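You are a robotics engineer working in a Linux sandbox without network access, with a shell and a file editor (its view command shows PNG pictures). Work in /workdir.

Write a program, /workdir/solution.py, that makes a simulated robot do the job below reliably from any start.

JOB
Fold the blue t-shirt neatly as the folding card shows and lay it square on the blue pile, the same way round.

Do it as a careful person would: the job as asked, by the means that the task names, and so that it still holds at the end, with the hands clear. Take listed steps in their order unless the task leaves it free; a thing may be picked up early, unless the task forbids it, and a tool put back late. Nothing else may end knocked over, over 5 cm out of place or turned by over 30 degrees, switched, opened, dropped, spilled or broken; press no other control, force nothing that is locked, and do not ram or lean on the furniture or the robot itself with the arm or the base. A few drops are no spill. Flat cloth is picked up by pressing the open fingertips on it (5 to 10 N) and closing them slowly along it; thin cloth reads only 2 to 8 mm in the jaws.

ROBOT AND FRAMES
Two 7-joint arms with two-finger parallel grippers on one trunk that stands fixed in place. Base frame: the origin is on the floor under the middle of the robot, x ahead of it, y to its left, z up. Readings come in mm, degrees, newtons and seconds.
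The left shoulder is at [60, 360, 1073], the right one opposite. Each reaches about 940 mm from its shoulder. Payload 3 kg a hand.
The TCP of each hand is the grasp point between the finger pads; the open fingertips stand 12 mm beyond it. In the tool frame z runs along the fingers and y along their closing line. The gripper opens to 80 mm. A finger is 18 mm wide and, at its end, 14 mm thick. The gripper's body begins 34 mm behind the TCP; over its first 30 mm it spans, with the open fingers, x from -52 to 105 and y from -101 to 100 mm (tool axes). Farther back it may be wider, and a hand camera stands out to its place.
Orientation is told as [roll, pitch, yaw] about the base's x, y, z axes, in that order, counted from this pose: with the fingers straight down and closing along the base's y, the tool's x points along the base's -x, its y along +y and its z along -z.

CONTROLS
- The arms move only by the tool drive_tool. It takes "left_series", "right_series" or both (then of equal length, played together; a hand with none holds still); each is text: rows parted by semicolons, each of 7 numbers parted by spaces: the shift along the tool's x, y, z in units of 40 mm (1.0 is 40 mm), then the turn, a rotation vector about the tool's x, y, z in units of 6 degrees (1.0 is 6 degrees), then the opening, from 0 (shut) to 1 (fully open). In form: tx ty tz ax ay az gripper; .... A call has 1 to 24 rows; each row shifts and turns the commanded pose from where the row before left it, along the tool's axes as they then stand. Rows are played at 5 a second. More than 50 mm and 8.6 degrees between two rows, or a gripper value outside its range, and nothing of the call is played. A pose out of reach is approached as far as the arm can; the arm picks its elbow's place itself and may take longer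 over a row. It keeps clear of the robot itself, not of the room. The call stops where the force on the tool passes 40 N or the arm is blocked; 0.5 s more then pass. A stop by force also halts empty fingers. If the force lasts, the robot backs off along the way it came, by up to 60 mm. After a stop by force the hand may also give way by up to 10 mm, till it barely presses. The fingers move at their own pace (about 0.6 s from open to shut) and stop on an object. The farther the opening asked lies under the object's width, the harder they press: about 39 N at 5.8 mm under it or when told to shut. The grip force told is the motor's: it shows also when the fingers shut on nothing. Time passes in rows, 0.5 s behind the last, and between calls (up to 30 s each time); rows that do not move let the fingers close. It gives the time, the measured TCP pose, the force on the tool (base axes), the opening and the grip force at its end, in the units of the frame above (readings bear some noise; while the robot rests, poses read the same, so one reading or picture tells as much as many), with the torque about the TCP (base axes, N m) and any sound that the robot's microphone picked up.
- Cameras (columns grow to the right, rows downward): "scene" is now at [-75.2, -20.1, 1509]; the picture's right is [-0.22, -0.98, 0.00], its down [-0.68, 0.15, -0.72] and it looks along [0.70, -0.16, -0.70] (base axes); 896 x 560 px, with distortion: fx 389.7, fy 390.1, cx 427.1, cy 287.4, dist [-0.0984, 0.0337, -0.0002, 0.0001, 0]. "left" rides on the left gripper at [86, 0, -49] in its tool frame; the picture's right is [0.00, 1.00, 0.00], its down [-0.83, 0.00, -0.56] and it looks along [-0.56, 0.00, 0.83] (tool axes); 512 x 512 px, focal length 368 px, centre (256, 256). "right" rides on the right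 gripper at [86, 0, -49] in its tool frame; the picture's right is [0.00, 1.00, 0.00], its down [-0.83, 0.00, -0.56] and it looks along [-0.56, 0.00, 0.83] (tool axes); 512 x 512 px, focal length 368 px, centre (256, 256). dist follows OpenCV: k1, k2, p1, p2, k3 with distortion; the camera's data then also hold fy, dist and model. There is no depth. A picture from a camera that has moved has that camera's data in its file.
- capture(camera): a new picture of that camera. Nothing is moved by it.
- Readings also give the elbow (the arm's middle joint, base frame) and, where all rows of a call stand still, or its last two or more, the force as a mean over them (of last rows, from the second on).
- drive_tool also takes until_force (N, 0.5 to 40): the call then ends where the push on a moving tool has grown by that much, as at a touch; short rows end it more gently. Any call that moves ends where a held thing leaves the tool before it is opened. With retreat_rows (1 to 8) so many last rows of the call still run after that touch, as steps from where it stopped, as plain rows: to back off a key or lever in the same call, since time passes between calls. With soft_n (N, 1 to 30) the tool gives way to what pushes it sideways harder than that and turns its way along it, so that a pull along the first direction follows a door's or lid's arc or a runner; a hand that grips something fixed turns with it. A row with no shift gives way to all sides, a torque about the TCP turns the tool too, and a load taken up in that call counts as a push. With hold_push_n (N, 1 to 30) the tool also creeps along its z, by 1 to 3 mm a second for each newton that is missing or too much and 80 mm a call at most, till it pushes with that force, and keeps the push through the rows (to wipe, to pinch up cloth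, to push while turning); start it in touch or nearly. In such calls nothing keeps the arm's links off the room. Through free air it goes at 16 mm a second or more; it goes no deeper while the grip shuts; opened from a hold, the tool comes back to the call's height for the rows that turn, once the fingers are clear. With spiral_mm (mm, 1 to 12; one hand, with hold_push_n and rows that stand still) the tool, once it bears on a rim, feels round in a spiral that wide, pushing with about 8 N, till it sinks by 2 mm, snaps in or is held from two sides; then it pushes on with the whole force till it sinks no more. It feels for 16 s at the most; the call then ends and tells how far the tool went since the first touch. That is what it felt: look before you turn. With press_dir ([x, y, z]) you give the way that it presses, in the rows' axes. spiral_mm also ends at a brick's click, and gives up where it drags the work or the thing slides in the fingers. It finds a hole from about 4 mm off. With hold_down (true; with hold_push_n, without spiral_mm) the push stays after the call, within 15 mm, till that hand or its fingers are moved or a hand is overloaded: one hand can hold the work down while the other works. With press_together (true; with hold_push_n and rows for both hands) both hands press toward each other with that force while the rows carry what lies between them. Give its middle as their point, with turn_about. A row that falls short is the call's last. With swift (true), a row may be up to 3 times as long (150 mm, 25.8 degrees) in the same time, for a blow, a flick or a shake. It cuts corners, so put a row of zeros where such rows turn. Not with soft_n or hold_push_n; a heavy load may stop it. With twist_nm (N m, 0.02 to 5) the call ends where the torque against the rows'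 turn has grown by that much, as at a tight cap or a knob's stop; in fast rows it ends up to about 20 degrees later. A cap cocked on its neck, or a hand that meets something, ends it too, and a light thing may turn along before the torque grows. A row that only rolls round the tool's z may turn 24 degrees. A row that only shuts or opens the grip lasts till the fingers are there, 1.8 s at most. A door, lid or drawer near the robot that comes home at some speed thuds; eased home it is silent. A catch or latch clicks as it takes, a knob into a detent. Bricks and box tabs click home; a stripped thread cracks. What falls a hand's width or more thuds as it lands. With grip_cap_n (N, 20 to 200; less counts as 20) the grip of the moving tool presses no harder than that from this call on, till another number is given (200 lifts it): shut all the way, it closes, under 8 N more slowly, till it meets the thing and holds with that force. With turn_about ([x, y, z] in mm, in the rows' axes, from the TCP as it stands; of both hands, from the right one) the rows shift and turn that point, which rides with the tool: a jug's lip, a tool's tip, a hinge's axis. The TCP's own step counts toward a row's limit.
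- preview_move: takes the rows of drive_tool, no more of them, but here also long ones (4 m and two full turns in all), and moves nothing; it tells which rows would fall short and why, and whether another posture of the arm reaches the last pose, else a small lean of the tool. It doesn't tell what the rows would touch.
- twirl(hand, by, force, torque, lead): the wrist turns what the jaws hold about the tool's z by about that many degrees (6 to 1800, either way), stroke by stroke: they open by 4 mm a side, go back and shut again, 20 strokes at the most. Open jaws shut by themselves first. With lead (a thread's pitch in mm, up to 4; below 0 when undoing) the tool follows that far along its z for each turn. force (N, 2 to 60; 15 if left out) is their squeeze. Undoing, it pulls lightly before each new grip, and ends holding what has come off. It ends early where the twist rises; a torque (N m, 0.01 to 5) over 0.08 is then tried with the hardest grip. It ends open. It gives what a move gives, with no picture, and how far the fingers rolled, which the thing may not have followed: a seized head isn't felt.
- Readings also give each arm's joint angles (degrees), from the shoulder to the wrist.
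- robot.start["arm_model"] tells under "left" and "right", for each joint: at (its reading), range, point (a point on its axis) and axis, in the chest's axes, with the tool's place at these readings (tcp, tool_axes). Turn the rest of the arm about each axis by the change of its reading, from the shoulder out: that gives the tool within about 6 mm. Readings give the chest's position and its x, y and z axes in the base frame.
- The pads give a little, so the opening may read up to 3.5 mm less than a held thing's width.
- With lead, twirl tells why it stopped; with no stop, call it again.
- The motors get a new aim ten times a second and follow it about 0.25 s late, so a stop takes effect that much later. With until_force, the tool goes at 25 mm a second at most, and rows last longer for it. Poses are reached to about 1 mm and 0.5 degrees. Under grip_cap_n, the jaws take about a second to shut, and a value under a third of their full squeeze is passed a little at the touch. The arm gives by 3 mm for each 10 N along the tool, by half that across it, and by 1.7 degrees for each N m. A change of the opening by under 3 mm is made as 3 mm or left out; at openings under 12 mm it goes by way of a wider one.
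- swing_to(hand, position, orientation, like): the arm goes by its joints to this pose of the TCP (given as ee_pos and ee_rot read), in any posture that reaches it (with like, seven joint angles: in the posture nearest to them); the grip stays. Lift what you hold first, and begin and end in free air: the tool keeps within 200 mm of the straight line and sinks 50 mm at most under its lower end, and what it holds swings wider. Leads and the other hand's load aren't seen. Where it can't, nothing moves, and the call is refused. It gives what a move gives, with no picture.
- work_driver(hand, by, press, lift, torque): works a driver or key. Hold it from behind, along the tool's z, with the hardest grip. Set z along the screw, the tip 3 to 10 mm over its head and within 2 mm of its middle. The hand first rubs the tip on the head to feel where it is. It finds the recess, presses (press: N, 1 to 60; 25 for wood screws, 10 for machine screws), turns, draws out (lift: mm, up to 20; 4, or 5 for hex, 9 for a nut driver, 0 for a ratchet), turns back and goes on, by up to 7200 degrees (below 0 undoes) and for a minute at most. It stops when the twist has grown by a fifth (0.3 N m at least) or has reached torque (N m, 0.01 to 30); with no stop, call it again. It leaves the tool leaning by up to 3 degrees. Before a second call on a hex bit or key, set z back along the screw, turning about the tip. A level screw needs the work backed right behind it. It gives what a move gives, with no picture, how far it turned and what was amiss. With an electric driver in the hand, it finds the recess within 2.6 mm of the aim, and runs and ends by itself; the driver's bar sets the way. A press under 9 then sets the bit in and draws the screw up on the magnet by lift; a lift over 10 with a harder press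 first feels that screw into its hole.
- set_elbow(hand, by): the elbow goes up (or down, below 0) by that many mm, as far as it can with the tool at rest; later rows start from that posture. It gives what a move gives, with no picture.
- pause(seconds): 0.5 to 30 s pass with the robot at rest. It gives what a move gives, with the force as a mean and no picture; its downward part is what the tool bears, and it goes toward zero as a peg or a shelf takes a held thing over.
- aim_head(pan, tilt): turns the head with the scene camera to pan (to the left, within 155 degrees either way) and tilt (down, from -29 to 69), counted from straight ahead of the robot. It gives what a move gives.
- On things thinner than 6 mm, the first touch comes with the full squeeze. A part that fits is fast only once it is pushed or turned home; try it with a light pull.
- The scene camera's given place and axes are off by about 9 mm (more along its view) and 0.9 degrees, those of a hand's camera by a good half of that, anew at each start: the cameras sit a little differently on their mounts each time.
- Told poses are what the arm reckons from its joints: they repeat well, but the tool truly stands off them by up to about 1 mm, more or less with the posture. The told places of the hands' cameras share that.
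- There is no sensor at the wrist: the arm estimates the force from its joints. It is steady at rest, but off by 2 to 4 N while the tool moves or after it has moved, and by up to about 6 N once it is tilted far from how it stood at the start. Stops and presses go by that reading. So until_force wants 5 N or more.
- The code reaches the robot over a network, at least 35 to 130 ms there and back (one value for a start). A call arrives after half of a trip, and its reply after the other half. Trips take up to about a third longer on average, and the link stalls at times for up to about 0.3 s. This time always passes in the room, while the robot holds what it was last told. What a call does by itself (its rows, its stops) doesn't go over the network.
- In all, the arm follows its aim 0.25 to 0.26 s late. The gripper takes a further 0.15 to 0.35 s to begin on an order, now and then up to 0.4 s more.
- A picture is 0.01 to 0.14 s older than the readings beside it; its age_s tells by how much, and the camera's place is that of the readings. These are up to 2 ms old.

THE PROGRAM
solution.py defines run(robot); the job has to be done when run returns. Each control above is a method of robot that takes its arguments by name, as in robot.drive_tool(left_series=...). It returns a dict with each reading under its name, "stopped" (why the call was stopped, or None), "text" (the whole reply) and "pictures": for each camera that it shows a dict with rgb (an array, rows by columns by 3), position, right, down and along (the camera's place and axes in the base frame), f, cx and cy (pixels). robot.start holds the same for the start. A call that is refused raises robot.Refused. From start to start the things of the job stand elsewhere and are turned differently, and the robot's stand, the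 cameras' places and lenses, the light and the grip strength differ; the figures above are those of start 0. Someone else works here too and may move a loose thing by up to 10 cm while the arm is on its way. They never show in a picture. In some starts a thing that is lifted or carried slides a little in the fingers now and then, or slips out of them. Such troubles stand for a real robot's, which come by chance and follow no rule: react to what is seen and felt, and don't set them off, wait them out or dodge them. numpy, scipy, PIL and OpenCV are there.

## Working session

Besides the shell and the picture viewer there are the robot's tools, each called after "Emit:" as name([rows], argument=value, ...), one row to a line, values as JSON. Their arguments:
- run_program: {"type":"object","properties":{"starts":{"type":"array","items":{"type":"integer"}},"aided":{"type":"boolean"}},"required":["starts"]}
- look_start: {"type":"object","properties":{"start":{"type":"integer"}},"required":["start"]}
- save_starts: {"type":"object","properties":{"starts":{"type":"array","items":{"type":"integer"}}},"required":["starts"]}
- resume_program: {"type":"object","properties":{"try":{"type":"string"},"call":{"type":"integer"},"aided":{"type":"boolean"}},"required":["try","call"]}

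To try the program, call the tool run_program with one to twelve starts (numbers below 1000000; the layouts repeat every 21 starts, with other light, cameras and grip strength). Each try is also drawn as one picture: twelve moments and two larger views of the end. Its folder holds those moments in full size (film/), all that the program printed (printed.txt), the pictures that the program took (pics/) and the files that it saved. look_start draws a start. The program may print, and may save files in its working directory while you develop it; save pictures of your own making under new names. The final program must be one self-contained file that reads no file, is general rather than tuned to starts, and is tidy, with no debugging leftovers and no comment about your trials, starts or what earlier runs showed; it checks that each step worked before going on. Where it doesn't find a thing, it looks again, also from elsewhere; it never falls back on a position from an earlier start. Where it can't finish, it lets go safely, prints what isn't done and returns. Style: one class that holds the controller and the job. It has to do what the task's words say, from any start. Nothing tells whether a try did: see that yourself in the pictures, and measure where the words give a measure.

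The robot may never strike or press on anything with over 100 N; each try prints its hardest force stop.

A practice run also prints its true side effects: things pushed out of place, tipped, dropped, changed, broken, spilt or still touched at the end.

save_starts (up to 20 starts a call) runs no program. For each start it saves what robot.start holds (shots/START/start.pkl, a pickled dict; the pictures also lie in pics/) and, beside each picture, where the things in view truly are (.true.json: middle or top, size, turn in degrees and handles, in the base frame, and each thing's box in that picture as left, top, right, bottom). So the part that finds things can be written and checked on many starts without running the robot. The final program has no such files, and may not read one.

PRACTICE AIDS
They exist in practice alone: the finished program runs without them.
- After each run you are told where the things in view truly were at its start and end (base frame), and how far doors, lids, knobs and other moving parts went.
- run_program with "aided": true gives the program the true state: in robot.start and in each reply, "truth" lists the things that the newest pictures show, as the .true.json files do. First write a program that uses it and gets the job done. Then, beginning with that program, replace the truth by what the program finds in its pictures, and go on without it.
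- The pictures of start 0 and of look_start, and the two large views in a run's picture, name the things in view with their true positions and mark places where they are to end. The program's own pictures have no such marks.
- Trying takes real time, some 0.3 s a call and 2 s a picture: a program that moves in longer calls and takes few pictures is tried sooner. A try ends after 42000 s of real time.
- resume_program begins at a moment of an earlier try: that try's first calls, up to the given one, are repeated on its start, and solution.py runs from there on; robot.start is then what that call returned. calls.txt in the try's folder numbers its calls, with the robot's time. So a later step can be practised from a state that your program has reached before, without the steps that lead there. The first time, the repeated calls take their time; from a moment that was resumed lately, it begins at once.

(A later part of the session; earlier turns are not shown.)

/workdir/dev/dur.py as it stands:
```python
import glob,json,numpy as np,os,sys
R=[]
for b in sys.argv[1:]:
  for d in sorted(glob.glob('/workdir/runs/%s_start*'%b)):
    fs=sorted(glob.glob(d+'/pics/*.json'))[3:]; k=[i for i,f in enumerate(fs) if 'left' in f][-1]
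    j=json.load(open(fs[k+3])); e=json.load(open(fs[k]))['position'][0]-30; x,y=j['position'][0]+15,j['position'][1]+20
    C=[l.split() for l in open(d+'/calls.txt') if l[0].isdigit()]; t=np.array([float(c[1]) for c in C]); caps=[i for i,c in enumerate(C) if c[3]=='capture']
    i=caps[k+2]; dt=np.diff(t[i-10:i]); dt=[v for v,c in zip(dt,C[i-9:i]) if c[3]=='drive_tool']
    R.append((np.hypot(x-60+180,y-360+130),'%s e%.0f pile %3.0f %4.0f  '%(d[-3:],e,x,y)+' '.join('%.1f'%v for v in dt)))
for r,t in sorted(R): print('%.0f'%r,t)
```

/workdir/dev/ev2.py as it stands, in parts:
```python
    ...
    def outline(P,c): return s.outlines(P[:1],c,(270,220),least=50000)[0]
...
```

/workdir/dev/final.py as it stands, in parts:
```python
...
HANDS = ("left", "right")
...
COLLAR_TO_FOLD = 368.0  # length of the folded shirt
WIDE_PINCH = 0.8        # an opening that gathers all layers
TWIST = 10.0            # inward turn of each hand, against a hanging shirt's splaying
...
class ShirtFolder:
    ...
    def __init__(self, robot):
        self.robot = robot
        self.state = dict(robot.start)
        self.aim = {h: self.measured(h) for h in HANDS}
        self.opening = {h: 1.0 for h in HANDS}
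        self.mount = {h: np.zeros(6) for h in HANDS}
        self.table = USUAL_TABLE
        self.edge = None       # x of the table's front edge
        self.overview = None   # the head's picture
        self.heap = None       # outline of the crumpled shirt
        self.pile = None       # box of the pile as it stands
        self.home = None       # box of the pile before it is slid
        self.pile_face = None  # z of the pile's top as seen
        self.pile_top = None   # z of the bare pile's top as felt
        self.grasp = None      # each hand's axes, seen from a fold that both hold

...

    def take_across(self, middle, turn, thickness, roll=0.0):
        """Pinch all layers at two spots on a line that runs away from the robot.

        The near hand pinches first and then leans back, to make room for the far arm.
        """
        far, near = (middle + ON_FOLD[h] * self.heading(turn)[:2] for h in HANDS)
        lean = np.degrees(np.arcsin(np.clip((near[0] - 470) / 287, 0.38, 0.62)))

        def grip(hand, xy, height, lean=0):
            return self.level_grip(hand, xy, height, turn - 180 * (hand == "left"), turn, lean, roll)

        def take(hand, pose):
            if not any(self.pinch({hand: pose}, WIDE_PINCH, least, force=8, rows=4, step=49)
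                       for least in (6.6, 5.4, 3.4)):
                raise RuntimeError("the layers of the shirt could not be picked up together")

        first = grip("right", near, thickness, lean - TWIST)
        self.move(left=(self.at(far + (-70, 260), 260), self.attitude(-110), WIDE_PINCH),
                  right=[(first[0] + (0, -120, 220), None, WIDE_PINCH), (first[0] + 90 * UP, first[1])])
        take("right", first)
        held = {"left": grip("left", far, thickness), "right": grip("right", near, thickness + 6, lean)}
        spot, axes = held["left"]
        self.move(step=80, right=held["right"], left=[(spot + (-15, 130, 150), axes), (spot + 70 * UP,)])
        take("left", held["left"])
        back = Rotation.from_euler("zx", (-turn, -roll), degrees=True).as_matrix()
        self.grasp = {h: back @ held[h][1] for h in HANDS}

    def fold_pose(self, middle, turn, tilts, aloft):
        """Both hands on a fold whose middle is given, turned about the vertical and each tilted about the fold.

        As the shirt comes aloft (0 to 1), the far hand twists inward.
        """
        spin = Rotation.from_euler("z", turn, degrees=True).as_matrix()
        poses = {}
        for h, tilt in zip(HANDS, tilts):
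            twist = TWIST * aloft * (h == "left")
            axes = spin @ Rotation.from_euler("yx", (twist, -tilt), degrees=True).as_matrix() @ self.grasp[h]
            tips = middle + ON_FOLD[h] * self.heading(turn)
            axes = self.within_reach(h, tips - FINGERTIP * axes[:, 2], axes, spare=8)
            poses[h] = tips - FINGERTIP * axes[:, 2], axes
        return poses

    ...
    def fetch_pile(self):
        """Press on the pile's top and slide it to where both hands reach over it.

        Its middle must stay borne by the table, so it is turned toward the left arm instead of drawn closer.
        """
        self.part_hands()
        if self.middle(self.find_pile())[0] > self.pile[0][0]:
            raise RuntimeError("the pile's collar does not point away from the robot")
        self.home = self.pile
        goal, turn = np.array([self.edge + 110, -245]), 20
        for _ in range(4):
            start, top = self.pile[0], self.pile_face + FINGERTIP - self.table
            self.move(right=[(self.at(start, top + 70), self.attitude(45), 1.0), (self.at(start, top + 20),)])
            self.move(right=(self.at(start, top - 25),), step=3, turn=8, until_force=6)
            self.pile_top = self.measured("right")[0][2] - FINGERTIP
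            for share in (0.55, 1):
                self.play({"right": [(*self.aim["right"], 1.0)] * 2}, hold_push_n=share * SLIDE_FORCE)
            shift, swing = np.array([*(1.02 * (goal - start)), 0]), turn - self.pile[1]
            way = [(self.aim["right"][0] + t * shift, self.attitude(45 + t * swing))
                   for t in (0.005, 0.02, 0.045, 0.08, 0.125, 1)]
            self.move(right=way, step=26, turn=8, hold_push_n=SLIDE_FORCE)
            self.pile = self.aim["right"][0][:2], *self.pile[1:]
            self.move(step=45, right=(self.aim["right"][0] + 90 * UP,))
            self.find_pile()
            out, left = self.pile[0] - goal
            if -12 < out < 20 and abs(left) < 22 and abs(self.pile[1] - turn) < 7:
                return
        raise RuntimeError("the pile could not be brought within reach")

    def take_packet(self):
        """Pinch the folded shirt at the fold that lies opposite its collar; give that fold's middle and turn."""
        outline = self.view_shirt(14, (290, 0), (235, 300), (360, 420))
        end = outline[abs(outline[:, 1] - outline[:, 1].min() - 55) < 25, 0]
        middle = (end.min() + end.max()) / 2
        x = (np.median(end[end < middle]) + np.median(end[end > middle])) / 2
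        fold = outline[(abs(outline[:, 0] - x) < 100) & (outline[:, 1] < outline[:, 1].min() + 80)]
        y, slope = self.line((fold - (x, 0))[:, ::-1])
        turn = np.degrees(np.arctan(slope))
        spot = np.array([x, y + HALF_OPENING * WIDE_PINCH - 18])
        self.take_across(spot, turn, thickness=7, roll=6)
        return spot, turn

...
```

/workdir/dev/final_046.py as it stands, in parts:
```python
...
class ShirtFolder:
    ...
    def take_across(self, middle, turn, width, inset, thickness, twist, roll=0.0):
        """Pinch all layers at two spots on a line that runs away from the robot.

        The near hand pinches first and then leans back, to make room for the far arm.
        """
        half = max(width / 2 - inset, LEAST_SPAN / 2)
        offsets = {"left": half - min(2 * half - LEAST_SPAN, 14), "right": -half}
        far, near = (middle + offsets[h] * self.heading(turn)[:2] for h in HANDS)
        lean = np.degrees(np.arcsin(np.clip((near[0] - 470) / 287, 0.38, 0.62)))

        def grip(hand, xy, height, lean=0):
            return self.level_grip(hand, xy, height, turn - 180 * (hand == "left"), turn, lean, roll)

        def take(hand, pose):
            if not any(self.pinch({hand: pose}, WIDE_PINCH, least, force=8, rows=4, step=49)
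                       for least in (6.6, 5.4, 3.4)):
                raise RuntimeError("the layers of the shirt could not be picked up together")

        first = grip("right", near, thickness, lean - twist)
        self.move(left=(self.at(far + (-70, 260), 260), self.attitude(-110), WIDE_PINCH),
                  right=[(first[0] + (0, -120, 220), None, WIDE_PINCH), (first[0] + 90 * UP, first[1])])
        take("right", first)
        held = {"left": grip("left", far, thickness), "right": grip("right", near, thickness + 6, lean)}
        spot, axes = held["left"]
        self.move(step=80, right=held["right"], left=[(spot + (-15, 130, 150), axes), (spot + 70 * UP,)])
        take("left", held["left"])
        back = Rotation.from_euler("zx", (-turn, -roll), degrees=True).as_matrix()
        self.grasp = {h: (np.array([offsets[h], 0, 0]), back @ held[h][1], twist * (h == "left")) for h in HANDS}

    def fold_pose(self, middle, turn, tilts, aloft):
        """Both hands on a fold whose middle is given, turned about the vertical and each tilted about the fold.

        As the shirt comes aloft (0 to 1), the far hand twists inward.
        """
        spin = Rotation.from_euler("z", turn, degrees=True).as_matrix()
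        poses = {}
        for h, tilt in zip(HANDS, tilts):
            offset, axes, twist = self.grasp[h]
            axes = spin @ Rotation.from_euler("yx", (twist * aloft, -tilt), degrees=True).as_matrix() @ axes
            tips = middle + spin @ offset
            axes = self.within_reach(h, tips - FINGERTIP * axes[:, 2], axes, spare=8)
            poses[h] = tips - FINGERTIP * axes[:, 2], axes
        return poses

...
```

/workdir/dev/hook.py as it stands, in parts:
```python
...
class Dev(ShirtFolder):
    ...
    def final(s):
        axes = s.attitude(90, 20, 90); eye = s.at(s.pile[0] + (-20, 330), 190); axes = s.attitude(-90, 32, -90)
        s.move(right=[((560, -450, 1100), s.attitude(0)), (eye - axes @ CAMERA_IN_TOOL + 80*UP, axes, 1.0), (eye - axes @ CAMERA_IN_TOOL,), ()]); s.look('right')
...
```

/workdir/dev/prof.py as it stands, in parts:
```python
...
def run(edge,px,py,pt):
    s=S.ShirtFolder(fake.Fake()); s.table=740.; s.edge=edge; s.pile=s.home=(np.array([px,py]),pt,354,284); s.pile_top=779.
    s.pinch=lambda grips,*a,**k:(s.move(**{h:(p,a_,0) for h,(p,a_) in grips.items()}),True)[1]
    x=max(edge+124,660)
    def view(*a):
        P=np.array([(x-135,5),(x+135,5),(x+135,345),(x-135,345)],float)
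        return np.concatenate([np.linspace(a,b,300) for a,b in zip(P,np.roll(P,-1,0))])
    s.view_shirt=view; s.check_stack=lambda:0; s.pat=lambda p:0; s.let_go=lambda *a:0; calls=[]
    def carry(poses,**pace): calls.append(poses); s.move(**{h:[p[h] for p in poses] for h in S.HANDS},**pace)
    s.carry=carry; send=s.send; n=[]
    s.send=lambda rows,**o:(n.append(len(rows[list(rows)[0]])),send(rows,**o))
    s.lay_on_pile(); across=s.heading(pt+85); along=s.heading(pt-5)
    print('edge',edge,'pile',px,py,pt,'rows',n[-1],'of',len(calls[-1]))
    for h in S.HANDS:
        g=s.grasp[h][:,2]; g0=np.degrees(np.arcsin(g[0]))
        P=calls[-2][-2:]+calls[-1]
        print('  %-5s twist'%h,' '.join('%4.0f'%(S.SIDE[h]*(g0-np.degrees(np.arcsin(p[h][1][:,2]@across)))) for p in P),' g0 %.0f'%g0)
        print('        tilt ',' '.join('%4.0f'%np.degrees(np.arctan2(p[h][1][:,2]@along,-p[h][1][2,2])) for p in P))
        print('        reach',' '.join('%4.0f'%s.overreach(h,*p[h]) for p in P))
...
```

```bash
cd /workdir; python dev/dur.py 042 045 046 047; python dev/prof.py; cat dev/one.py
```

```text
876 303 e511 pile 620 -238  3.7 1.0 2.7 3.7 3.4 1.5 2.4 2.9 1.3
877 304 e511 pile 619 -242  1.4 1.0 2.5 3.8 3.4 1.4 1.5 2.6 1.2
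881 330 e506 pile 622 -245  1.8 1.5 2.8 3.9 3.5 1.3 2.4 2.7 2.0
882 335 e510 pile 622 -247  1.9 1.4 2.5 4.6 3.3 1.4 2.3 2.6 1.1
883 317 e506 pile 623 -246  5.6 0.9 2.6 4.5 3.4 1.4 2.3 2.6 1.2
884 309 e510 pile 624 -248  1.5 1.5 2.6 4.5 3.5 2.2 2.4 2.7 1.3
884 326 e509 pile 622 -250  1.8 1.0 2.7 4.3 3.4 2.1 2.3 2.7 1.1
886 346 e511 pile 624 -250  2.2 0.9 2.6 3.6 3.4 1.5 2.3 2.7 1.4
886 333 e506 pile 626 -247  3.0 1.0 2.6 3.5 3.4 1.5 2.4 2.6 1.9
887 347 e509 pile 622 -255  2.9 1.0 2.6 4.4 3.4 2.1 2.3 2.0 1.2
887 345 e509 pile 631 -243  7.7 1.0 2.6 4.0 3.5 1.5 2.3 2.8 1.1
889 306 e508 pile 628 -251  4.0 1.0 2.6 4.9 4.2 1.6 2.3 1.9 1.4
889 314 e509 pile 630 -248  3.8 0.9 2.8 4.0 3.6 1.3 1.6 2.6 1.2
890 338 e510 pile 628 -251  3.5 1.0 3.3 3.7 3.6 1.5 1.6 2.0 1.4
891 343 e507 pile 630 -251  3.1 1.0 3.4 3.8 3.7 1.3 2.4 2.8 1.2
891 305 e510 pile 631 -249  2.6 1.1 2.8 4.4 4.3 1.5 1.7 2.6 2.0
891 322 e508 pile 627 -256  3.3 0.9 3.4 3.6 3.4 1.6 2.3 2.8 1.2
892 301 e507 pile 629 -254  7.9 1.0 2.9 4.5 3.4 1.7 2.4 2.6 1.9
893 341 e511 pile 630 -255  3.0 1.0 2.7 4.0 3.4 1.4 2.3 2.0 1.3
894 327 e510 pile 634 -252  4.6 0.9 2.8 3.9 3.5 1.2 2.4 2.8 1.1
895 324 e509 pile 632 -255  8.4 1.6 2.9 4.4 3.5 2.3 1.7 2.7 1.6
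896 325 e514 pile 637 -250  3.1 1.0 3.3 4.4 3.4 2.6 2.3 2.7 1.1
897 320 e509 pile 634 -257  3.9 0.9 2.8 3.5 3.7 1.6 2.3 2.8 1.1
899 312 e511 pile 640 -251  1.6 1.0 2.7 4.5 4.3 1.5 1.7 2.7 1.2
922 332 e559 pile 672 -241  5.6 1.0 2.6 3.9 3.8 2.2 2.4 2.6 2.0
923 342 e558 pile 671 -245  7.6 1.5 3.3 3.6 4.7 1.5 2.5 1.9 1.3
925 319 e559 pile 673 -246  6.8 1.5 2.8 4.3 4.2 2.1 2.3 2.9 1.1
926 311 e560 pile 673 -247  7.5 1.5 2.7 3.7 3.6 1.3 1.8 2.6 1.2
927 308 e558 pile 671 -252  3.4 1.6 2.5 3.7 3.7 1.3 1.5 2.6 1.9
928 315 e558 pile 674 -249  3.8 1.0 2.8 3.7 3.7 1.5 1.7 2.6 1.3
928 344 e559 pile 675 -249  3.8 1.4 2.8 4.4 3.8 2.3 2.4 1.9 1.9
929 300 e560 pile 674 -252  4.1 0.9 3.4 3.5 4.0 1.4 1.7 2.6 1.9
929 321 e559 pile 676 -248  7.9 1.5 3.3 4.4 3.4 1.3 2.3 2.6 1.9
929 318 e557 pile 676 -249  3.8 1.0 3.4 4.0 4.0 1.6 1.7 2.7 1.2
929 316 e558 pile 678 -246  3.7 1.0 3.3 4.3 4.3 1.2 1.7 2.7 1.2
931 337 e560 pile 678 -249  1.8 1.0 2.7 3.8 3.8 1.2 2.3 2.0 2.0
933 313 e562 pile 678 -253  3.5 1.5 2.7 3.7 3.6 1.4 1.6 2.0 1.4
933 310 e560 pile 682 -248  3.4 1.5 2.8 3.7 4.2 2.1 2.4 2.6 1.4
933 336 e558 pile 677 -255  1.2 1.0 3.3 3.8 3.7 1.6 1.8 2.6 1.9
935 329 e559 pile 678 -256  3.6 1.5 2.7 4.2 3.7 1.3 2.4 2.1 2.0
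935 302 e559 pile 681 -253  3.0 1.0 2.8 4.1 4.0 1.5 1.7 2.7 1.3
936 323 e559 pile 679 -256  1.9 1.1 2.7 4.4 4.9 1.4 2.3 2.8 1.9
937 331 e559 pile 680 -257  3.5 0.9 2.7 4.6 4.5 1.6 2.3 1.8 1.2
937 328 e561 pile 682 -254  3.4 1.0 3.3 3.6 3.9 1.4 1.5 2.7 1.1
937 340 e560 pile 683 -254  2.8 0.9 2.9 4.3 3.9 2.1 1.7 2.6 2.4
939 307 e561 pile 683 -256  3.4 1.0 2.6 3.6 3.9 1.5 2.3 2.8 1.3
941 339 e559 pile 684 -258  4.0 1.5 3.3 4.4 4.8 2.2 1.7 2.0 1.3
942 334 e558 pile 684 -260  3.5 1.0 2.5 4.4 4.6 1.4 2.4 2.6 1.9
edge 510 pile 629 -251 20 rows 14 of 14
  left  twist   10   10   10   12   15   13   10   10   10   10    8    6    3    2    1    1  g0 0
        tilt    25   32   36   41   48   44   40   35   31   26   21   17   12   12   12   12
        reach  -89  -22  -14  -11  -12  -10  -15  -37  -56  -72  -80  -84  -85  -86  -86  -86
  right twist    0    0   -0   -0    0   -0   -0   -0   -0    0   -0    0   -0   -0   -0   -0  g0 22
        tilt     5   10   18   21   23   20   15   15   15   14   14   13   12   12   12   12
        reach  -62  -64  -61  -39  -13  -17  -28  -81 -131 -178 -222 -263 -299 -323 -336 -336
edge 560 pile 684 -258 17 rows 15 of 14
  left  twist   10   17   19   23   24   25   23   16   11   10    8    6    3    2    1    1  g0 0
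        tilt    25   40   50   65   81   79   68   43   31   26   21   17   12   12   12   12
        reach  -53  -11  -12  -12    7   -0  -12  -11  -11  -27  -38  -46  -50  -55  -57  -57
  right twist    0    0   -0   -1   -2   -1   -1    0   -0    0    0    0   -0   -0   -0   -0  g0 27
        tilt     5   10   18   26   39   34   25   15   15   14   14   13   12   12   12   12
        reach  -33  -19  -13  -10  -13  -12  -12  -29  -79 -126 -170 -210 -247 -271 -284 -284
edge 560 pile 679 -251 20 rows 15 of 14
  left  twist   10   15   17   20   25   23   18   12   10   10    8    6    3    2    1    1  g0 0
        tilt    25   37   45   54   84   65   53   38   31   26   21   17   12   12   12   12
        reach  -60  -10  -12  -12  -12  -12  -12  -10  -19  -37  -46  -52  -54  -57  -59  -59
  right twist    0   -0   -0   -1   -2   -2   -1    0   -0    0   -0    0   -0   -0   -0   -0  g0 27
        tilt     5   10   18   27   38   33   25   15   15   14   14   13   12   12   12   12
        reach  -27  -16  -11  -11  -12  -11  -10  -27  -76 -122 -166 -206 -241 -265 -278 -278
edge 560 pile 670 -245 20 rows 14 of 14
  left  twist   10   13   15   17   21   20   15   10   10   10    8    6    3    2    1    1  g0 0
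        tilt    25   35   42   50   64   57   48   35   31   26   21   17   12   12   12   12
        reach  -66  -11  -12  -12  -12  -12  -11  -10  -30  -47  -56  -62  -64  -67  -69  -69
  right twist    0   -0   -0   -1   -2   -1   -1    0   -0    0   -0    0   -0   -0   -0   -0  g0 27
        tilt     5   10   18   24   36   31   23   15   15   14   14   13   12   12   12   12
        reach  -31  -25  -20  -10  -12  -10  -12  -36  -85 -132 -175 -215 -251 -275 -288 -288
edge 560 pile 662 -236 22 rows 14 of 14
  left  twist   10   10   12   14   17   16   12   10   10   10    8    6    3    2    1    1  g0 0
        tilt    25   32   38   44   53   49   42   35   31   26   21   17   12   12   12   12
        reach  -73  -10  -11  -10  -12  -12  -10  -24  -44  -60  -68  -72  -73  -75  -75  -75
  right twist    0    0   -0   -0   -2   -1   -1   -0   -0    0   -0   -0   -0   -0   -0   -0  g0 27
        tilt     5   10   18   23   35   30   21   15   15   14   14   13   12   12   12   12
        reach  -29  -27  -23  -10  -12  -11   -9  -40  -88 -135 -178 -217 -253 -276 -289 -289
import sys; sys.path.insert(0,'/workdir'); sys.path.insert(0,'/workdir/dev')
import numpy as np, os, json, cv2, glob, pickle
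import fake, final as S
fake.S=S; UP=S.UP
def pic(f):
    j=json.load(open(f[:-4]+'.json')); j={k:(np.array(v) if isinstance(v,list) else v) for k,v in j.items()}
    j['rgb']=cv2.imread(f)[...,::-1].copy(); j['free']=np.ones(j['rgb'].shape[:2],np.uint8); return j
d=sys.argv[1]; fs=sorted(glob.glob(d+'/pics/*.png'))[3:]; s=S.ShirtFolder(fake.Fake()); s.mount=pickle.load(open(d+'/mount.pkl','rb')); s.table=740.
k=[i for i,f in enumerate(fs) if 'left' in f][-1]; print([os.path.basename(f) for f in fs[k-8:]])
P=lambda i:s.shifted(pic(fs[i]),s.mount['right'])
pp=[P(k-1),P(k-2)]; c=np.array([*(pp[0]['position']+(15,20,0))[:2],780.]); c[2]=np.median(s.triangulate(pp,s.track(pp,c))[0][:,2]); box=s.box(s.outlines(pp[:1],c,(270,220),least=50000)[0]); print(box,c[2])
A=np.array([s.heading(box[1]),s.heading(box[1]+90),UP]); out=[]
for i,z in ((k-1,c[2]),(k+1,c[2]),(k+3,c[2]),(k+2,c[2])):
    p=P(i); flat=s.grid((0,0,0),(260,220))@A+(*box[0],z)
    im=cv2.remap(np.ascontiguousarray(p['rgb'][...,::-1]),s.project(p,flat),None,1); im=np.ascontiguousarray(im[::-1,::-1]); cv2.rectangle(im,(220-142,260-177),(220+142,260+177),(0,255,255),1); out.append(im)
cv2.imwrite('pics/a.jpg',np.hstack(out))
```

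```bash
cd /workdir; python - <<'E'
p='dev/final.py'; t=open(p).read()
def rep(a,b):
    global t
    assert t.count(a)==1,a
    t=t.replace(a,b)
rep('''self.grasp = None      # each hand's axes, seen from a fold that both hold''','''self.grasp = None      # each hand's axes and twist aloft, seen from a fold that both hold''')
rep('''def take_across(self, middle, turn, thickness, roll=0.0):''','''def take_across(self, middle, turn, thickness, twist=TWIST, roll=0.0):''')
rep('''thickness, lean - TWIST)''','''thickness, lean - twist)''')
rep('''self.grasp = {h: back @ held[h][1] for h in HANDS}''','''self.grasp = {h: (back @ held[h][1], twist * (h == "left")) for h in HANDS}''')
rep('''            twist = TWIST * aloft * (h == "left")
            axes = spin @ Rotation.from_euler("yx", (twist, -tilt), degrees=True).as_matrix() @ self.grasp[h]
''','''            axes, twist = self.grasp[h]
            axes = spin @ Rotation.from_euler("yx", (twist * aloft, -tilt), degrees=True).as_matrix() @ axes
''')
rep('''        """Pinch the folded shirt at the fold that lies opposite its collar; give that fold's middle and turn."""
''','''        """Pinch the folded shirt at the fold that lies opposite its collar; give that fold's middle and turn.

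        The wider its shoulders lie, the more the hands will twist inward.
        """
''')
rep('''        self.take_across(spot, turn, thickness=7, roll=6)
''','''        shoulders = np.ptp(outline[abs(outline[:, 1] - outline[:, 1].min() - 220) < 12, 0])
        twist = TWIST + np.clip((shoulders - TRIM_WIDTH) / 6, 0, 2.5)
        self.take_across(spot, turn, thickness=7, twist=twist, roll=6)
''')
rep('''WIDE_PINCH = 0.8 ''','''TRIM_WIDTH = 277.0      # across the folded shirt's shoulders, when they do not splay
WIDE_PINCH = 0.8 ''')
rep('''np.array([self.edge + 110, -245]), 20''','''np.array([self.edge + 101, -240]), 21''')
rep('''if -12 < out < 20 and abs(left) < 22 and''','''if -6 < out < 19 and abs(left) < 20 and''')
open(p,'w').write(t)
E
diff dev/final_047.py dev/final.py; awk 'length>120' dev/final.py; cat dev/dry.py; sed -i 's/g=s.grasp\[h\]\[:,2\]/g=s.grasp[h][0][:,2]/' dev/prof.py
```

```text
37a38
> TRIM_WIDTH = 277.0      # across the folded shirt's shoulders, when they do not splay
61c62
<         self.grasp = None      # each hand's axes, seen from a fold that both hold
---
>         self.grasp = None      # each hand's axes and twist aloft, seen from a fold that both hold
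723c724
<     def take_across(self, middle, turn, thickness, roll=0.0):
---
>     def take_across(self, middle, turn, thickness, twist=TWIST, roll=0.0):
739c740
<         first = grip("right", near, thickness, lean - TWIST)
---
>         first = grip("right", near, thickness, lean - twist)
748c749
<         self.grasp = {h: back @ held[h][1] for h in HANDS}
---
>         self.grasp = {h: (back @ held[h][1], twist * (h == "left")) for h in HANDS}
758,759c759,760
<             twist = TWIST * aloft * (h == "left")
<             axes = spin @ Rotation.from_euler("yx", (twist, -tilt), degrees=True).as_matrix() @ self.grasp[h]
---
>             axes, twist = self.grasp[h]
>             axes = spin @ Rotation.from_euler("yx", (twist * aloft, -tilt), degrees=True).as_matrix() @ axes
801c802
<         goal, turn = np.array([self.edge + 110, -245]), 20
---
>         goal, turn = np.array([self.edge + 101, -240]), 21
817c818
<             if -12 < out < 20 and abs(left) < 22 and abs(self.pile[1] - turn) < 7:
---
>             if -6 < out < 19 and abs(left) < 20 and abs(self.pile[1] - turn) < 7:
822c823,826
<         """Pinch the folded shirt at the fold that lies opposite its collar; give that fold's middle and turn."""
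---
>         """Pinch the folded shirt at the fold that lies opposite its collar; give that fold's middle and turn.
> 
>         The wider its shoulders lie, the more the hands will twist inward.
>         """
831c835,837
<         self.take_across(spot, turn, thickness=7, roll=6)
---
>         shoulders = np.ptp(outline[abs(outline[:, 1] - outline[:, 1].min() - 220) < 12, 0])
>         twist = TWIST + np.clip((shoulders - TRIM_WIDTH) / 6, 0, 2.5)
>         self.take_across(spot, turn, thickness=7, twist=twist, roll=6)
"""final.py on the fake robot with the pictures of an unaided run"""
import sys; sys.path.insert(0,'/workdir'); sys.path.insert(0,'/workdir/dev')
import numpy as np, json, cv2, glob
import fake, final as S
fake.S=S
def pic(f):
    j=json.load(open(f[:-4]+'.json')); j={k:(np.array(v) if isinstance(v,list) else v) for k,v in j.items()}
    j['rgb']=cv2.imread(f)[...,::-1].copy(); return j
for d in sys.argv[1:]:
    q=sorted(glob.glob('runs/%s/pics/*.png'%d))[3:]; r=fake.Fake()
    def cap(camera):
        f=q.pop(0); assert camera in f,(f,camera); return {'pictures':{camera:pic(f)}}
    r.capture=cap
    class T(S.ShirtFolder):
        def feel_table(s,a): k=super().feel_table(a); s.table=740.; return k
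        def take_across(s,*a,**k): print('  across',np.round(a[0]),np.round(a[1:],1),k); super().take_across(*a,**k)
    T(r).work(); print(d,'left',len(q),'t',round(r.st['time']))
```

```bash
cd /workdir; python dev/dry.py 045_start312 047_start338 047_start342 047_start346 2>&1 | tail -20; python -m pyflakes dev/final.py 2>&1 | head
```

```text
               for index, (_, step) in enumerate(steps))
  File "/workdir/dev/final.py", line 71, in <genexpr>
    laid = all(self.attempt(step, ", ".join(name for name, _ in steps[index:]))
               ~~~~~~~~~~~~^^^^^^^^^^^^^^^^^^^^^^^^^^^^^^^^^^^^^^^^^^^^^^^^^^^^
  File "/workdir/dev/final.py", line 79, in attempt
    step()
    ~~~~^^
  File "/workdir/dev/final.py", line 816, in fetch_pile
    self.find_pile()
    ~~~~~~~~~~~~~~^^
  File "/workdir/dev/final.py", line 607, in find_pile
    pictures.insert(0, self.look("right"))
                       ~~~~~~~~~^^^^^^^^^
  File "/workdir/dev/final.py", line 329, in look
    picture = self.robot.capture(camera=camera)["pictures"][camera]
              ~~~~~~~~~~~~~~~~~~^^^^^^^^^^^^^^^
  File "/workdir/dev/dry.py", line 12, in cap
    f=q.pop(0); assert camera in f,(f,camera); return {'pictures':{camera:pic(f)}}
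                       ^^^^^^^^^^^
AssertionError: ('runs/045_start312/pics/108_left.png', 'right')
python3.13: No module named pyflakes
```

```bash
cd /workdir; python dev/dry.py 047_start338 047_start342 047_start346 2>&1 | tail -20 && cp dev/final.py solution.py && cp dev/final.py dev/final_048.py
```

```text
  across [666.  29.] [1.4] {'thickness': 4}
  across [669.  18.] [3.3] {'thickness': 7, 'twist': np.float64(12.166666666666666), 'roll': 6}
047_start338 left 0 t 199
  across [705.  18.] [2.9] {'thickness': 4}
  across [685.  18.] [-0.2] {'thickness': 7, 'twist': np.float64(12.5), 'roll': 6}
047_start342 left 0 t 198
  across [661.  32.] [1.4] {'thickness': 4}
  across [666.  27.] [0.3] {'thickness': 7, 'twist': np.float64(10.0), 'roll': 6}
047_start346 left 0 t 210
```

Emit:
run_program(starts=[348,349,350,351,352,353,354,355,356,357,358,359])

```text
start 348: the program ran to its end; ended at 259 s after 151 calls; force stops 1, the hardest at 40 N; side effects: none; picture: runs/048_start348/film.png
truly, at the start (base frame, mm): blue t-shirt middle [719.0, -277.0, 755.0], its own corners (two of the hem, then the upper outer ends) [[798.0, -8.0, 755.0], [769.0, -19.0, 742.0], [831.0, -172.0, 771.0], [586.0, -307.0, 751.0]], the middle of its top edge [739.0, -429.0, 747.0], 32% lying open
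truly, at the end (base frame, mm): blue t-shirt middle [704.0, -786.0, 790.0], its own corners (two of the hem, then the upper outer ends) [[830.0, -712.0, 785.0], [850.0, -839.0, 784.0], [793.0, -806.0, 785.0], [793.0, -775.0, 802.0]], the middle of its top edge [886.0, -788.0, 782.0], 29% lying open

start 349: the program ran to its end; ended at 249 s after 141 calls; force stops 0; side effects: none; picture: runs/048_start349/film.png
truly, at the start (base frame, mm): blue t-shirt middle [755.0, -174.0, 755.0], its own corners (two of the hem, then the upper outer ends) [[794.0, 104.0, 755.0], [767.0, 89.0, 742.0], [851.0, -54.0, 771.0], [627.0, -223.0, 751.0]], the middle of its top edge [796.0, -321.0, 747.0], 31% lying open
truly, at the end (base frame, mm): blue t-shirt middle [748.0, -687.0, 790.0], its own corners (two of the hem, then the upper outer ends) [[877.0, -630.0, 785.0], [901.0, -757.0, 784.0], [849.0, -724.0, 784.0], [825.0, -704.0, 801.0]], the middle of its top edge [917.0, -653.0, 784.0], 29% lying open

start 350: the program ran to its end; ended at 252 s after 143 calls; force stops 0; side effects: none; picture: runs/048_start350/film.png
truly, at the start (base frame, mm): blue t-shirt middle [722.0, -175.0, 755.0], its own corners (two of the hem, then the upper outer ends) [[793.0, 97.0, 755.0], [764.0, 85.0, 742.0], [831.0, -66.0, 771.0], [589.0, -208.0, 751.0]], the middle of its top edge [745.0, -325.0, 747.0], 32% lying open; folded blue t-shirt middle [760.0, -654.0, 769.0], turned -89.0 degrees; folded blue t-shirt middle [766.0, -662.0, 749.0], turned -91.0 degrees
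truly, at the end (base frame, mm): blue t-shirt middle [749.0, -659.0, 790.0], its own corners (two of the hem, then the upper outer ends) [[882.0, -623.0, 787.0], [881.0, -736.0, 784.0], [861.0, -687.0, 786.0], [833.0, -677.0, 798.0]], the middle of its top edge [918.0, -666.0, 789.0], 29% lying open

start 351: the program ran to its end; ended at 260 s after 155 calls; force stops 0; side effects: none; picture: runs/048_start351/film.png
truly, at the start (base frame, mm): blue t-shirt middle [710.0, -250.0, 755.0], its own corners (two of the hem, then the upper outer ends) [[774.0, 23.0, 755.0], [746.0, 11.0, 742.0], [816.0, -139.0, 771.0], [578.0, -287.0, 751.0]], the middle of its top edge [738.0, -401.0, 747.0], 32% lying open
truly, at the end (base frame, mm): blue t-shirt middle [685.0, -713.0, 790.0], its own corners (two of the hem, then the upper outer ends) [[839.0, -648.0, 781.0], [849.0, -761.0, 785.0], [787.0, -731.0, 785.0], [746.0, -743.0, 803.0]], the middle of its top edge [861.0, -719.0, 781.0], 27% lying open

start 352: the program ran to its end; ended at 243 s after 142 calls; force stops 0; side effects: none; picture: runs/048_start352/film.png
truly, at the start (base frame, mm): blue t-shirt middle [762.0, -154.0, 755.0], its own corners (two of the hem, then the upper outer ends) [[792.0, 125.0, 755.0], [765.0, 109.0, 742.0], [854.0, -31.0, 771.0], [636.0, -207.0, 751.0]], the middle of its top edge [809.0, -300.0, 747.0], 32% lying open
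truly, at the end (base frame, mm): blue t-shirt middle [753.0, -672.0, 790.0], its own corners (two of the hem, then the upper outer ends) [[878.0, -596.0, 783.0], [891.0, -720.0, 784.0], [841.0, -706.0, 789.0], [846.0, -641.0, 791.0]], the middle of its top edge [936.0, -663.0, 781.0], 30% lying open

start 353: the program ran to its end; ended at 248 s after 151 calls; force stops 0; side effects: none; picture: runs/048_start353/film.png
truly, at the start (base frame, mm): blue t-shirt middle [734.0, -140.0, 755.0], its own corners (two of the hem, then the upper outer ends) [[799.0, 133.0, 755.0], [771.0, 121.0, 742.0], [841.0, -30.0, 771.0], [602.0, -177.0, 751.0]], the middle of its top edge [761.0, -291.0, 747.0], 32% lying open
truly, at the end (base frame, mm): blue t-shirt middle [791.0, -685.0, 790.0], its own corners (two of the hem, then the upper outer ends) [[929.0, -650.0, 783.0], [921.0, -795.0, 786.0], [887.0, -742.0, 784.0], [865.0, -721.0, 797.0]], the middle of its top edge [971.0, -701.0, 781.0], 30% lying open

start 354: the program ran to its end; ended at 251 s after 145 calls; force stops 0; side effects: none; picture: runs/048_start354/film.png
truly, at the start (base frame, mm): blue t-shirt middle [682.0, -246.0, 755.0], its own corners (two of the hem, then the upper outer ends) [[780.0, 17.0, 755.0], [750.0, 8.0, 742.0], [801.0, -149.0, 771.0], [546.0, -266.0, 751.0]], the middle of its top edge [690.0, -399.0, 747.0], 32% lying open
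truly, at the end (base frame, mm): blue t-shirt middle [735.0, -730.0, 790.0], its own corners (two of the hem, then the upper outer ends) [[890.0, -687.0, 781.0], [891.0, -806.0, 784.0], [834.0, -766.0, 785.0], [813.0, -751.0, 796.0]], the middle of its top edge [910.0, -753.0, 781.0], 28% lying open

start 355: the program ran to its end; ended at 265 s after 154 calls; force stops 0; side effects: none; picture: runs/048_start355/film.png
truly, at the start (base frame, mm): blue t-shirt middle [765.0, -149.0, 755.0], its own corners (two of the hem, then the upper outer ends) [[811.0, 129.0, 755.0], [783.0, 114.0, 742.0], [863.0, -31.0, 771.0], [636.0, -194.0, 751.0]], the middle of its top edge [802.0, -297.0, 747.0], 31% lying open
truly, at the end (base frame, mm): blue t-shirt middle [760.0, -699.0, 790.0], its own corners (two of the hem, then the upper outer ends) [[873.0, -630.0, 785.0], [904.0, -746.0, 787.0], [856.0, -713.0, 784.0], [859.0, -708.0, 800.0]], the middle of its top edge [938.0, -690.0, 785.0], 29% lying open

start 356: the program ran to its end; ended at 244 s after 152 calls; force stops 1, the hardest at 40 N; side effects: none; picture: runs/048_start356/film.png
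truly, at the start (base frame, mm): blue t-shirt middle [678.0, -240.0, 755.0], its own corners (two of the hem, then the upper outer ends) [[778.0, 22.0, 755.0], [748.0, 14.0, 742.0], [798.0, -144.0, 771.0], [543.0, -259.0, 751.0]], the middle of its top edge [686.0, -393.0, 747.0], 32% lying open
truly, at the end (base frame, mm): blue t-shirt middle [704.0, -714.0, 790.0], its own corners (two of the hem, then the upper outer ends) [[849.0, -645.0, 782.0], [860.0, -783.0, 784.0], [805.0, -695.0, 787.0], [779.0, -717.0, 799.0]], the middle of its top edge [881.0, -704.0, 781.0], 29% lying open

start 357: the program ran to its end; ended at 249 s after 139 calls; force stops 0; side effects: none; picture: runs/048_start357/film.png
truly, at the start (base frame, mm): blue t-shirt middle [755.0, -169.0, 755.0], its own corners (two of the hem, then the upper outer ends) [[814.0, 105.0, 755.0], [786.0, 92.0, 742.0], [859.0, -56.0, 771.0], [624.0, -208.0, 751.0]], the middle of its top edge [786.0, -319.0, 747.0], 32% lying open
truly, at the end (base frame, mm): blue t-shirt middle [753.0, -710.0, 790.0], its own corners (two of the hem, then the upper outer ends) [[888.0, -653.0, 781.0], [897.0, -789.0, 784.0], [861.0, -742.0, 791.0], [829.0, -745.0, 799.0]], the middle of its top edge [930.0, -694.0, 781.0], 28% lying open

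start 358: the program ran to its end; ended at 245 s after 147 calls; force stops 0; side effects: none; picture: runs/048_start358/film.png
truly, at the start (base frame, mm): blue t-shirt middle [750.0, -189.0, 755.0], its own corners (two of the hem, then the upper outer ends) [[829.0, 80.0, 755.0], [800.0, 69.0, 742.0], [863.0, -84.0, 771.0], [617.0, -219.0, 751.0]], the middle of its top edge [770.0, -341.0, 747.0], 32% lying open
truly, at the end (base frame, mm): blue t-shirt middle [761.0, -679.0, 790.0], its own corners (two of the hem, then the upper outer ends) [[901.0, -613.0, 786.0], [908.0, -763.0, 784.0], [861.0, -708.0, 784.0], [844.0, -718.0, 793.0]], the middle of its top edge [935.0, -678.0, 781.0], 28% lying open

start 359: the program ran to its end; ended at 239 s after 141 calls; force stops 0; side effects: none; picture: runs/048_start359/film.png
truly, at the start (base frame, mm): blue t-shirt middle [661.0, -207.0, 755.0], its own corners (two of the hem, then the upper outer ends) [[732.0, 64.0, 755.0], [703.0, 53.0, 742.0], [770.0, -99.0, 771.0], [528.0, -241.0, 751.0]], the middle of its top edge [685.0, -358.0, 747.0], 32% lying open
truly, at the end (base frame, mm): blue t-shirt middle [700.0, -719.0, 790.0], its own corners (two of the hem, then the upper outer ends) [[826.0, -647.0, 784.0], [843.0, -771.0, 784.0], [791.0, -748.0, 793.0], [793.0, -719.0, 800.0]], the middle of its top edge [883.0, -731.0, 782.0], 30% lying open
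```

```bash
cd /workdir; diff solution.py dev/final_048.py && echo same; cat runs/048_start*/printed.txt | head; timeout 550 python dev/ev2.py 048 2>&1 | tail -30
```

```text
same
348 pile 356x285 | laid 359x276 turn -1.4 med 32 p99 48 near -175/-178 far 181 L 128/135 R 132/145 | end 365x283 turn  1.6 med 26 p99 38 near -180/-183 far 183 L 135/141 R 134/141
349 pile 356x284 | laid 367x279 turn  1.5 med 30 p99 45 near -179/-186 far 184 L 136/143 R 132/136 | end 367x286 turn  5.9 med 25 p99 36 near -183/-183 far 183 L 142/143 R 133/143
350 pile 359x287 | laid 354x289 turn -0.4 med 42 p99 66 near -177/-179 far 176 L 131/142 R 136/147 | end 358x292 turn -1.1 med 30 p99 39 near -178/-179 far 179 L 133/146 R 140/146
351 pile 359x314 | laid 347x303 turn  1.8 med 34 p99 46 near -181/-185 far 166 L 143/155 R 136/147 | end 350x276 turn  1.7 med 28 p99 41 near -174/-175 far 175 L 130/138 R 135/138
352 pile 356x285 | laid 360x285 turn  1.6 med 31 p99 44 near -174/-180 far 184 L 133/145 R 137/141 | end 367x289 turn  4.8 med 26 p99 35 near -181/-183 far 183 L 138/144 R 141/145
353 pile 357x285 | laid 360x291 turn  0.4 med 34 p99 49 near -177/-180 far 182 L 135/141 R 135/149 | end 363x300 turn -7.9 med 26 p99 40 near -181/-182 far 182 L 144/150 R 134/150
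354 pile 355x284 | laid 349x285 turn  1.1 med 32 p99 45 near -179/-180 far 171 L 133/147 R 131/137 | end 352x290 turn -5.1 med 27 p99 38 near -174/-176 far 176 L 132/145 R 137/145
355 pile 355x285 | laid 365x285 turn  0.5 med 33 p99 47 near -177/-183 far 183 L 135/148 R 131/136 | end 368x291 turn  4.2 med 24 p99 36 near -181/-184 far 184 L 134/145 R 140/145
356 pile 358x287 | laid 363x290 turn  0.2 med 32 p99 46 near -176/-180 far 183 L 132/138 R 145/151 | end 362x292 turn  2.4 med 29 p99 40 near -179/-181 far 181 L 143/145 R 138/145
357 pile 355x287 | laid 360x283 turn -0.1 med 29 p99 40 near -176/-178 far 182 L 129/134 R 136/149 | end 364x288 turn  2.4 med 25 p99 34 near -181/-182 far 182 L 140/144 R 132/144
358 pile 350x280 | laid 356x282 turn -0.6 med 23 p99 55 near -176/-177 far 180 L 128/133 R 141/149 | end 359x282 turn  0.0 med 19 p99 28 near -178/-180 far 180 L 135/141 R 136/141
359 pile 355x284 | laid 355x284 turn  0.4 med 33 p99 46 near -177/-178 far 178 L 130/140 R 137/143 | end 361x287 turn  0.0 med 27 p99 40 near -178/-180 far 180 L 134/144 R 140/142
```

```bash
cd /workdir; python dev/tw2.py 048; python dev/st.py 048; python dev/dur.py 048
```

```text
048_start348  at z785: 377 x 292 
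048_start349  at z785: 378 x 294 
048_start350  at z785: 370 x 300 
048_start351  at z785: 363 x 284 
048_start352  at z785: 375 x 296 
048_start353  at z785: 374 x 309 
048_start354  at z785: 369 x 304 
048_start355  at z785: 379 x 300 
048_start356  at z785: 374 x 301 
048_start357  at z785: 375 x 297 
048_start358  at z785: 370 x 291 
048_start359  at z785: 376 x 299 
297.0 6.1
348 strip 263 261 260 |261| 254 267  packet 295 286 274 267  final 281 281 263 261  jut L  6 R  6  off line L  6 R  2  boxed  7  strip near [34 30 26 22 27 37] far [297 291 286 283 281 304]
349 strip 266 266 263 |258| 255 262  packet 293 292 277 270  final 287 280 271 261  jut L  4 R  6  off line L  2 R  2  boxed 10  strip near [31 25 23 25 29 39] far [297 291 286 283 284 301]
350 strip 259 263 260 |260| 260 258  packet 278 281 264 267  final 291 283 270 260  jut L 12 R  6  off line L  5 R  2  boxed 13  strip near [25 23 20 20 26 42] far [284 286 280 280 286 300]
351 strip 266 262 258 |255| 257 257  packet 287 282 264 261  final 273 273 260 260  jut L  8 R  4  off line L  3 R  1  boxed  8  strip near [25 23 20 21 25 36] far [291 285 278 276 282 293]
352 strip 263 262 265 |271| 271 265  packet 300 293 287 274  final 288 288 274 269  jut L  6 R  5  off line L  3 R  3  boxed  6  strip near [32 29 25 26 36 53] far [295 291 290 297 307 318]
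353 strip 266 266 262 |261| 261 271  packet 280 285 275 273  final 298 291 268 264  jut L  9 R 12  off line L  8 R  3  boxed 16  strip near [20 18 17 18 21 31] far [286 284 279 279 282 302]
354 strip 265 266 262 |262| 258 259  packet 297 291 275 272  final 290 280 263 262  jut L 10 R 10  off line L  2 R  6  boxed 13  strip near [32 29 28 28 29 43] far [297 295 290 290 287 302]
355 strip 261 263 263 |259| 257 264  packet 290 287 279 273  final 291 287 269 264  jut L  9 R  8  off line L  6 R  1  boxed 11  strip near [26 23 20 23 30 43] far [287 286 283 282 287 307]
356 strip 269 266 260 |256| 253 260  packet 298 284 276 269  final 291 290 274 260  jut L  8 R  4  off line L  5 R  3  boxed  8  strip near [19 18 18 20 26 33] far [288 284 278 276 279 293]
357 strip 260 257 255 |252| 254 265  packet 283 285 269 264  final 287 283 268 257  jut L  7 R  8  off line L  1 R  2  boxed 12  strip near [23 19 16 16 22 29] far [283 276 271 268 276 294]
358 strip 262 262 260 |255| 253 262  packet 279 277 267 261  final 281 280 267 260  jut L  7 R  5  off line L  2 R  2  boxed  6  strip near [25 20 16 17 23 26] far [287 282 276 272 276 288]
359 strip 268 266 265 |260| 261 260  packet 300 293 287 275  final 285 285 268 261  jut L  8 R  6  off line L  3 R  2  boxed 10  strip near [28 24 21 22 26 39] far [296 290 286 282 287 299]
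mean [264. 263. 261. 259. 258. 262. 290. 286. 274. 269. 287. 284. 268. 262.
   8.   7.   4.   2.  10.]
std  [3. 3. 3. 5. 5. 4. 8. 5. 7. 5. 6. 5. 4. 3. 2. 2. 2. 1. 3.]
865 356 e508 pile 609 -236  6.8 1.4 2.8 4.4 3.4 2.2 2.4 2.7 1.2
873 354 e509 pile 617 -238  3.9 1.0 3.3 4.4 3.4 1.3 2.3 2.7 1.9
873 351 e511 pile 615 -242  3.0 1.0 3.6 4.4 4.2 2.2 2.4 2.7 2.0
877 359 e508 pile 618 -244  3.7 1.0 2.7 4.4 4.1 1.5 1.7 2.8 1.9
881 348 e512 pile 624 -242  8.5 1.0 2.7 4.1 3.4 1.4 1.5 2.1 1.3
916 353 e558 pile 668 -237  4.7 0.9 2.6 4.4 3.4 2.1 2.3 2.4 1.2
917 355 e560 pile 665 -243  3.6 1.0 3.0 4.0 3.4 2.2 2.4 2.7 1.2
924 352 e561 pile 671 -248  3.2 1.0 3.3 3.9 3.6 1.4 1.6 2.6 1.2
925 349 e559 pile 671 -251  3.0 1.0 2.9 4.3 3.5 2.3 2.4 2.7 2.6
927 350 e559 pile 670 -255  1.7 1.7 3.6 3.8 4.0 1.4 2.4 2.8 1.2
930 357 e558 pile 674 -254  3.6 1.1 2.6 3.6 4.7 1.3 1.7 2.6 2.0
932 358 e560 pile 679 -251  3.7 1.5 3.3 3.6 3.9 1.3 1.7 2.7 1.1
```

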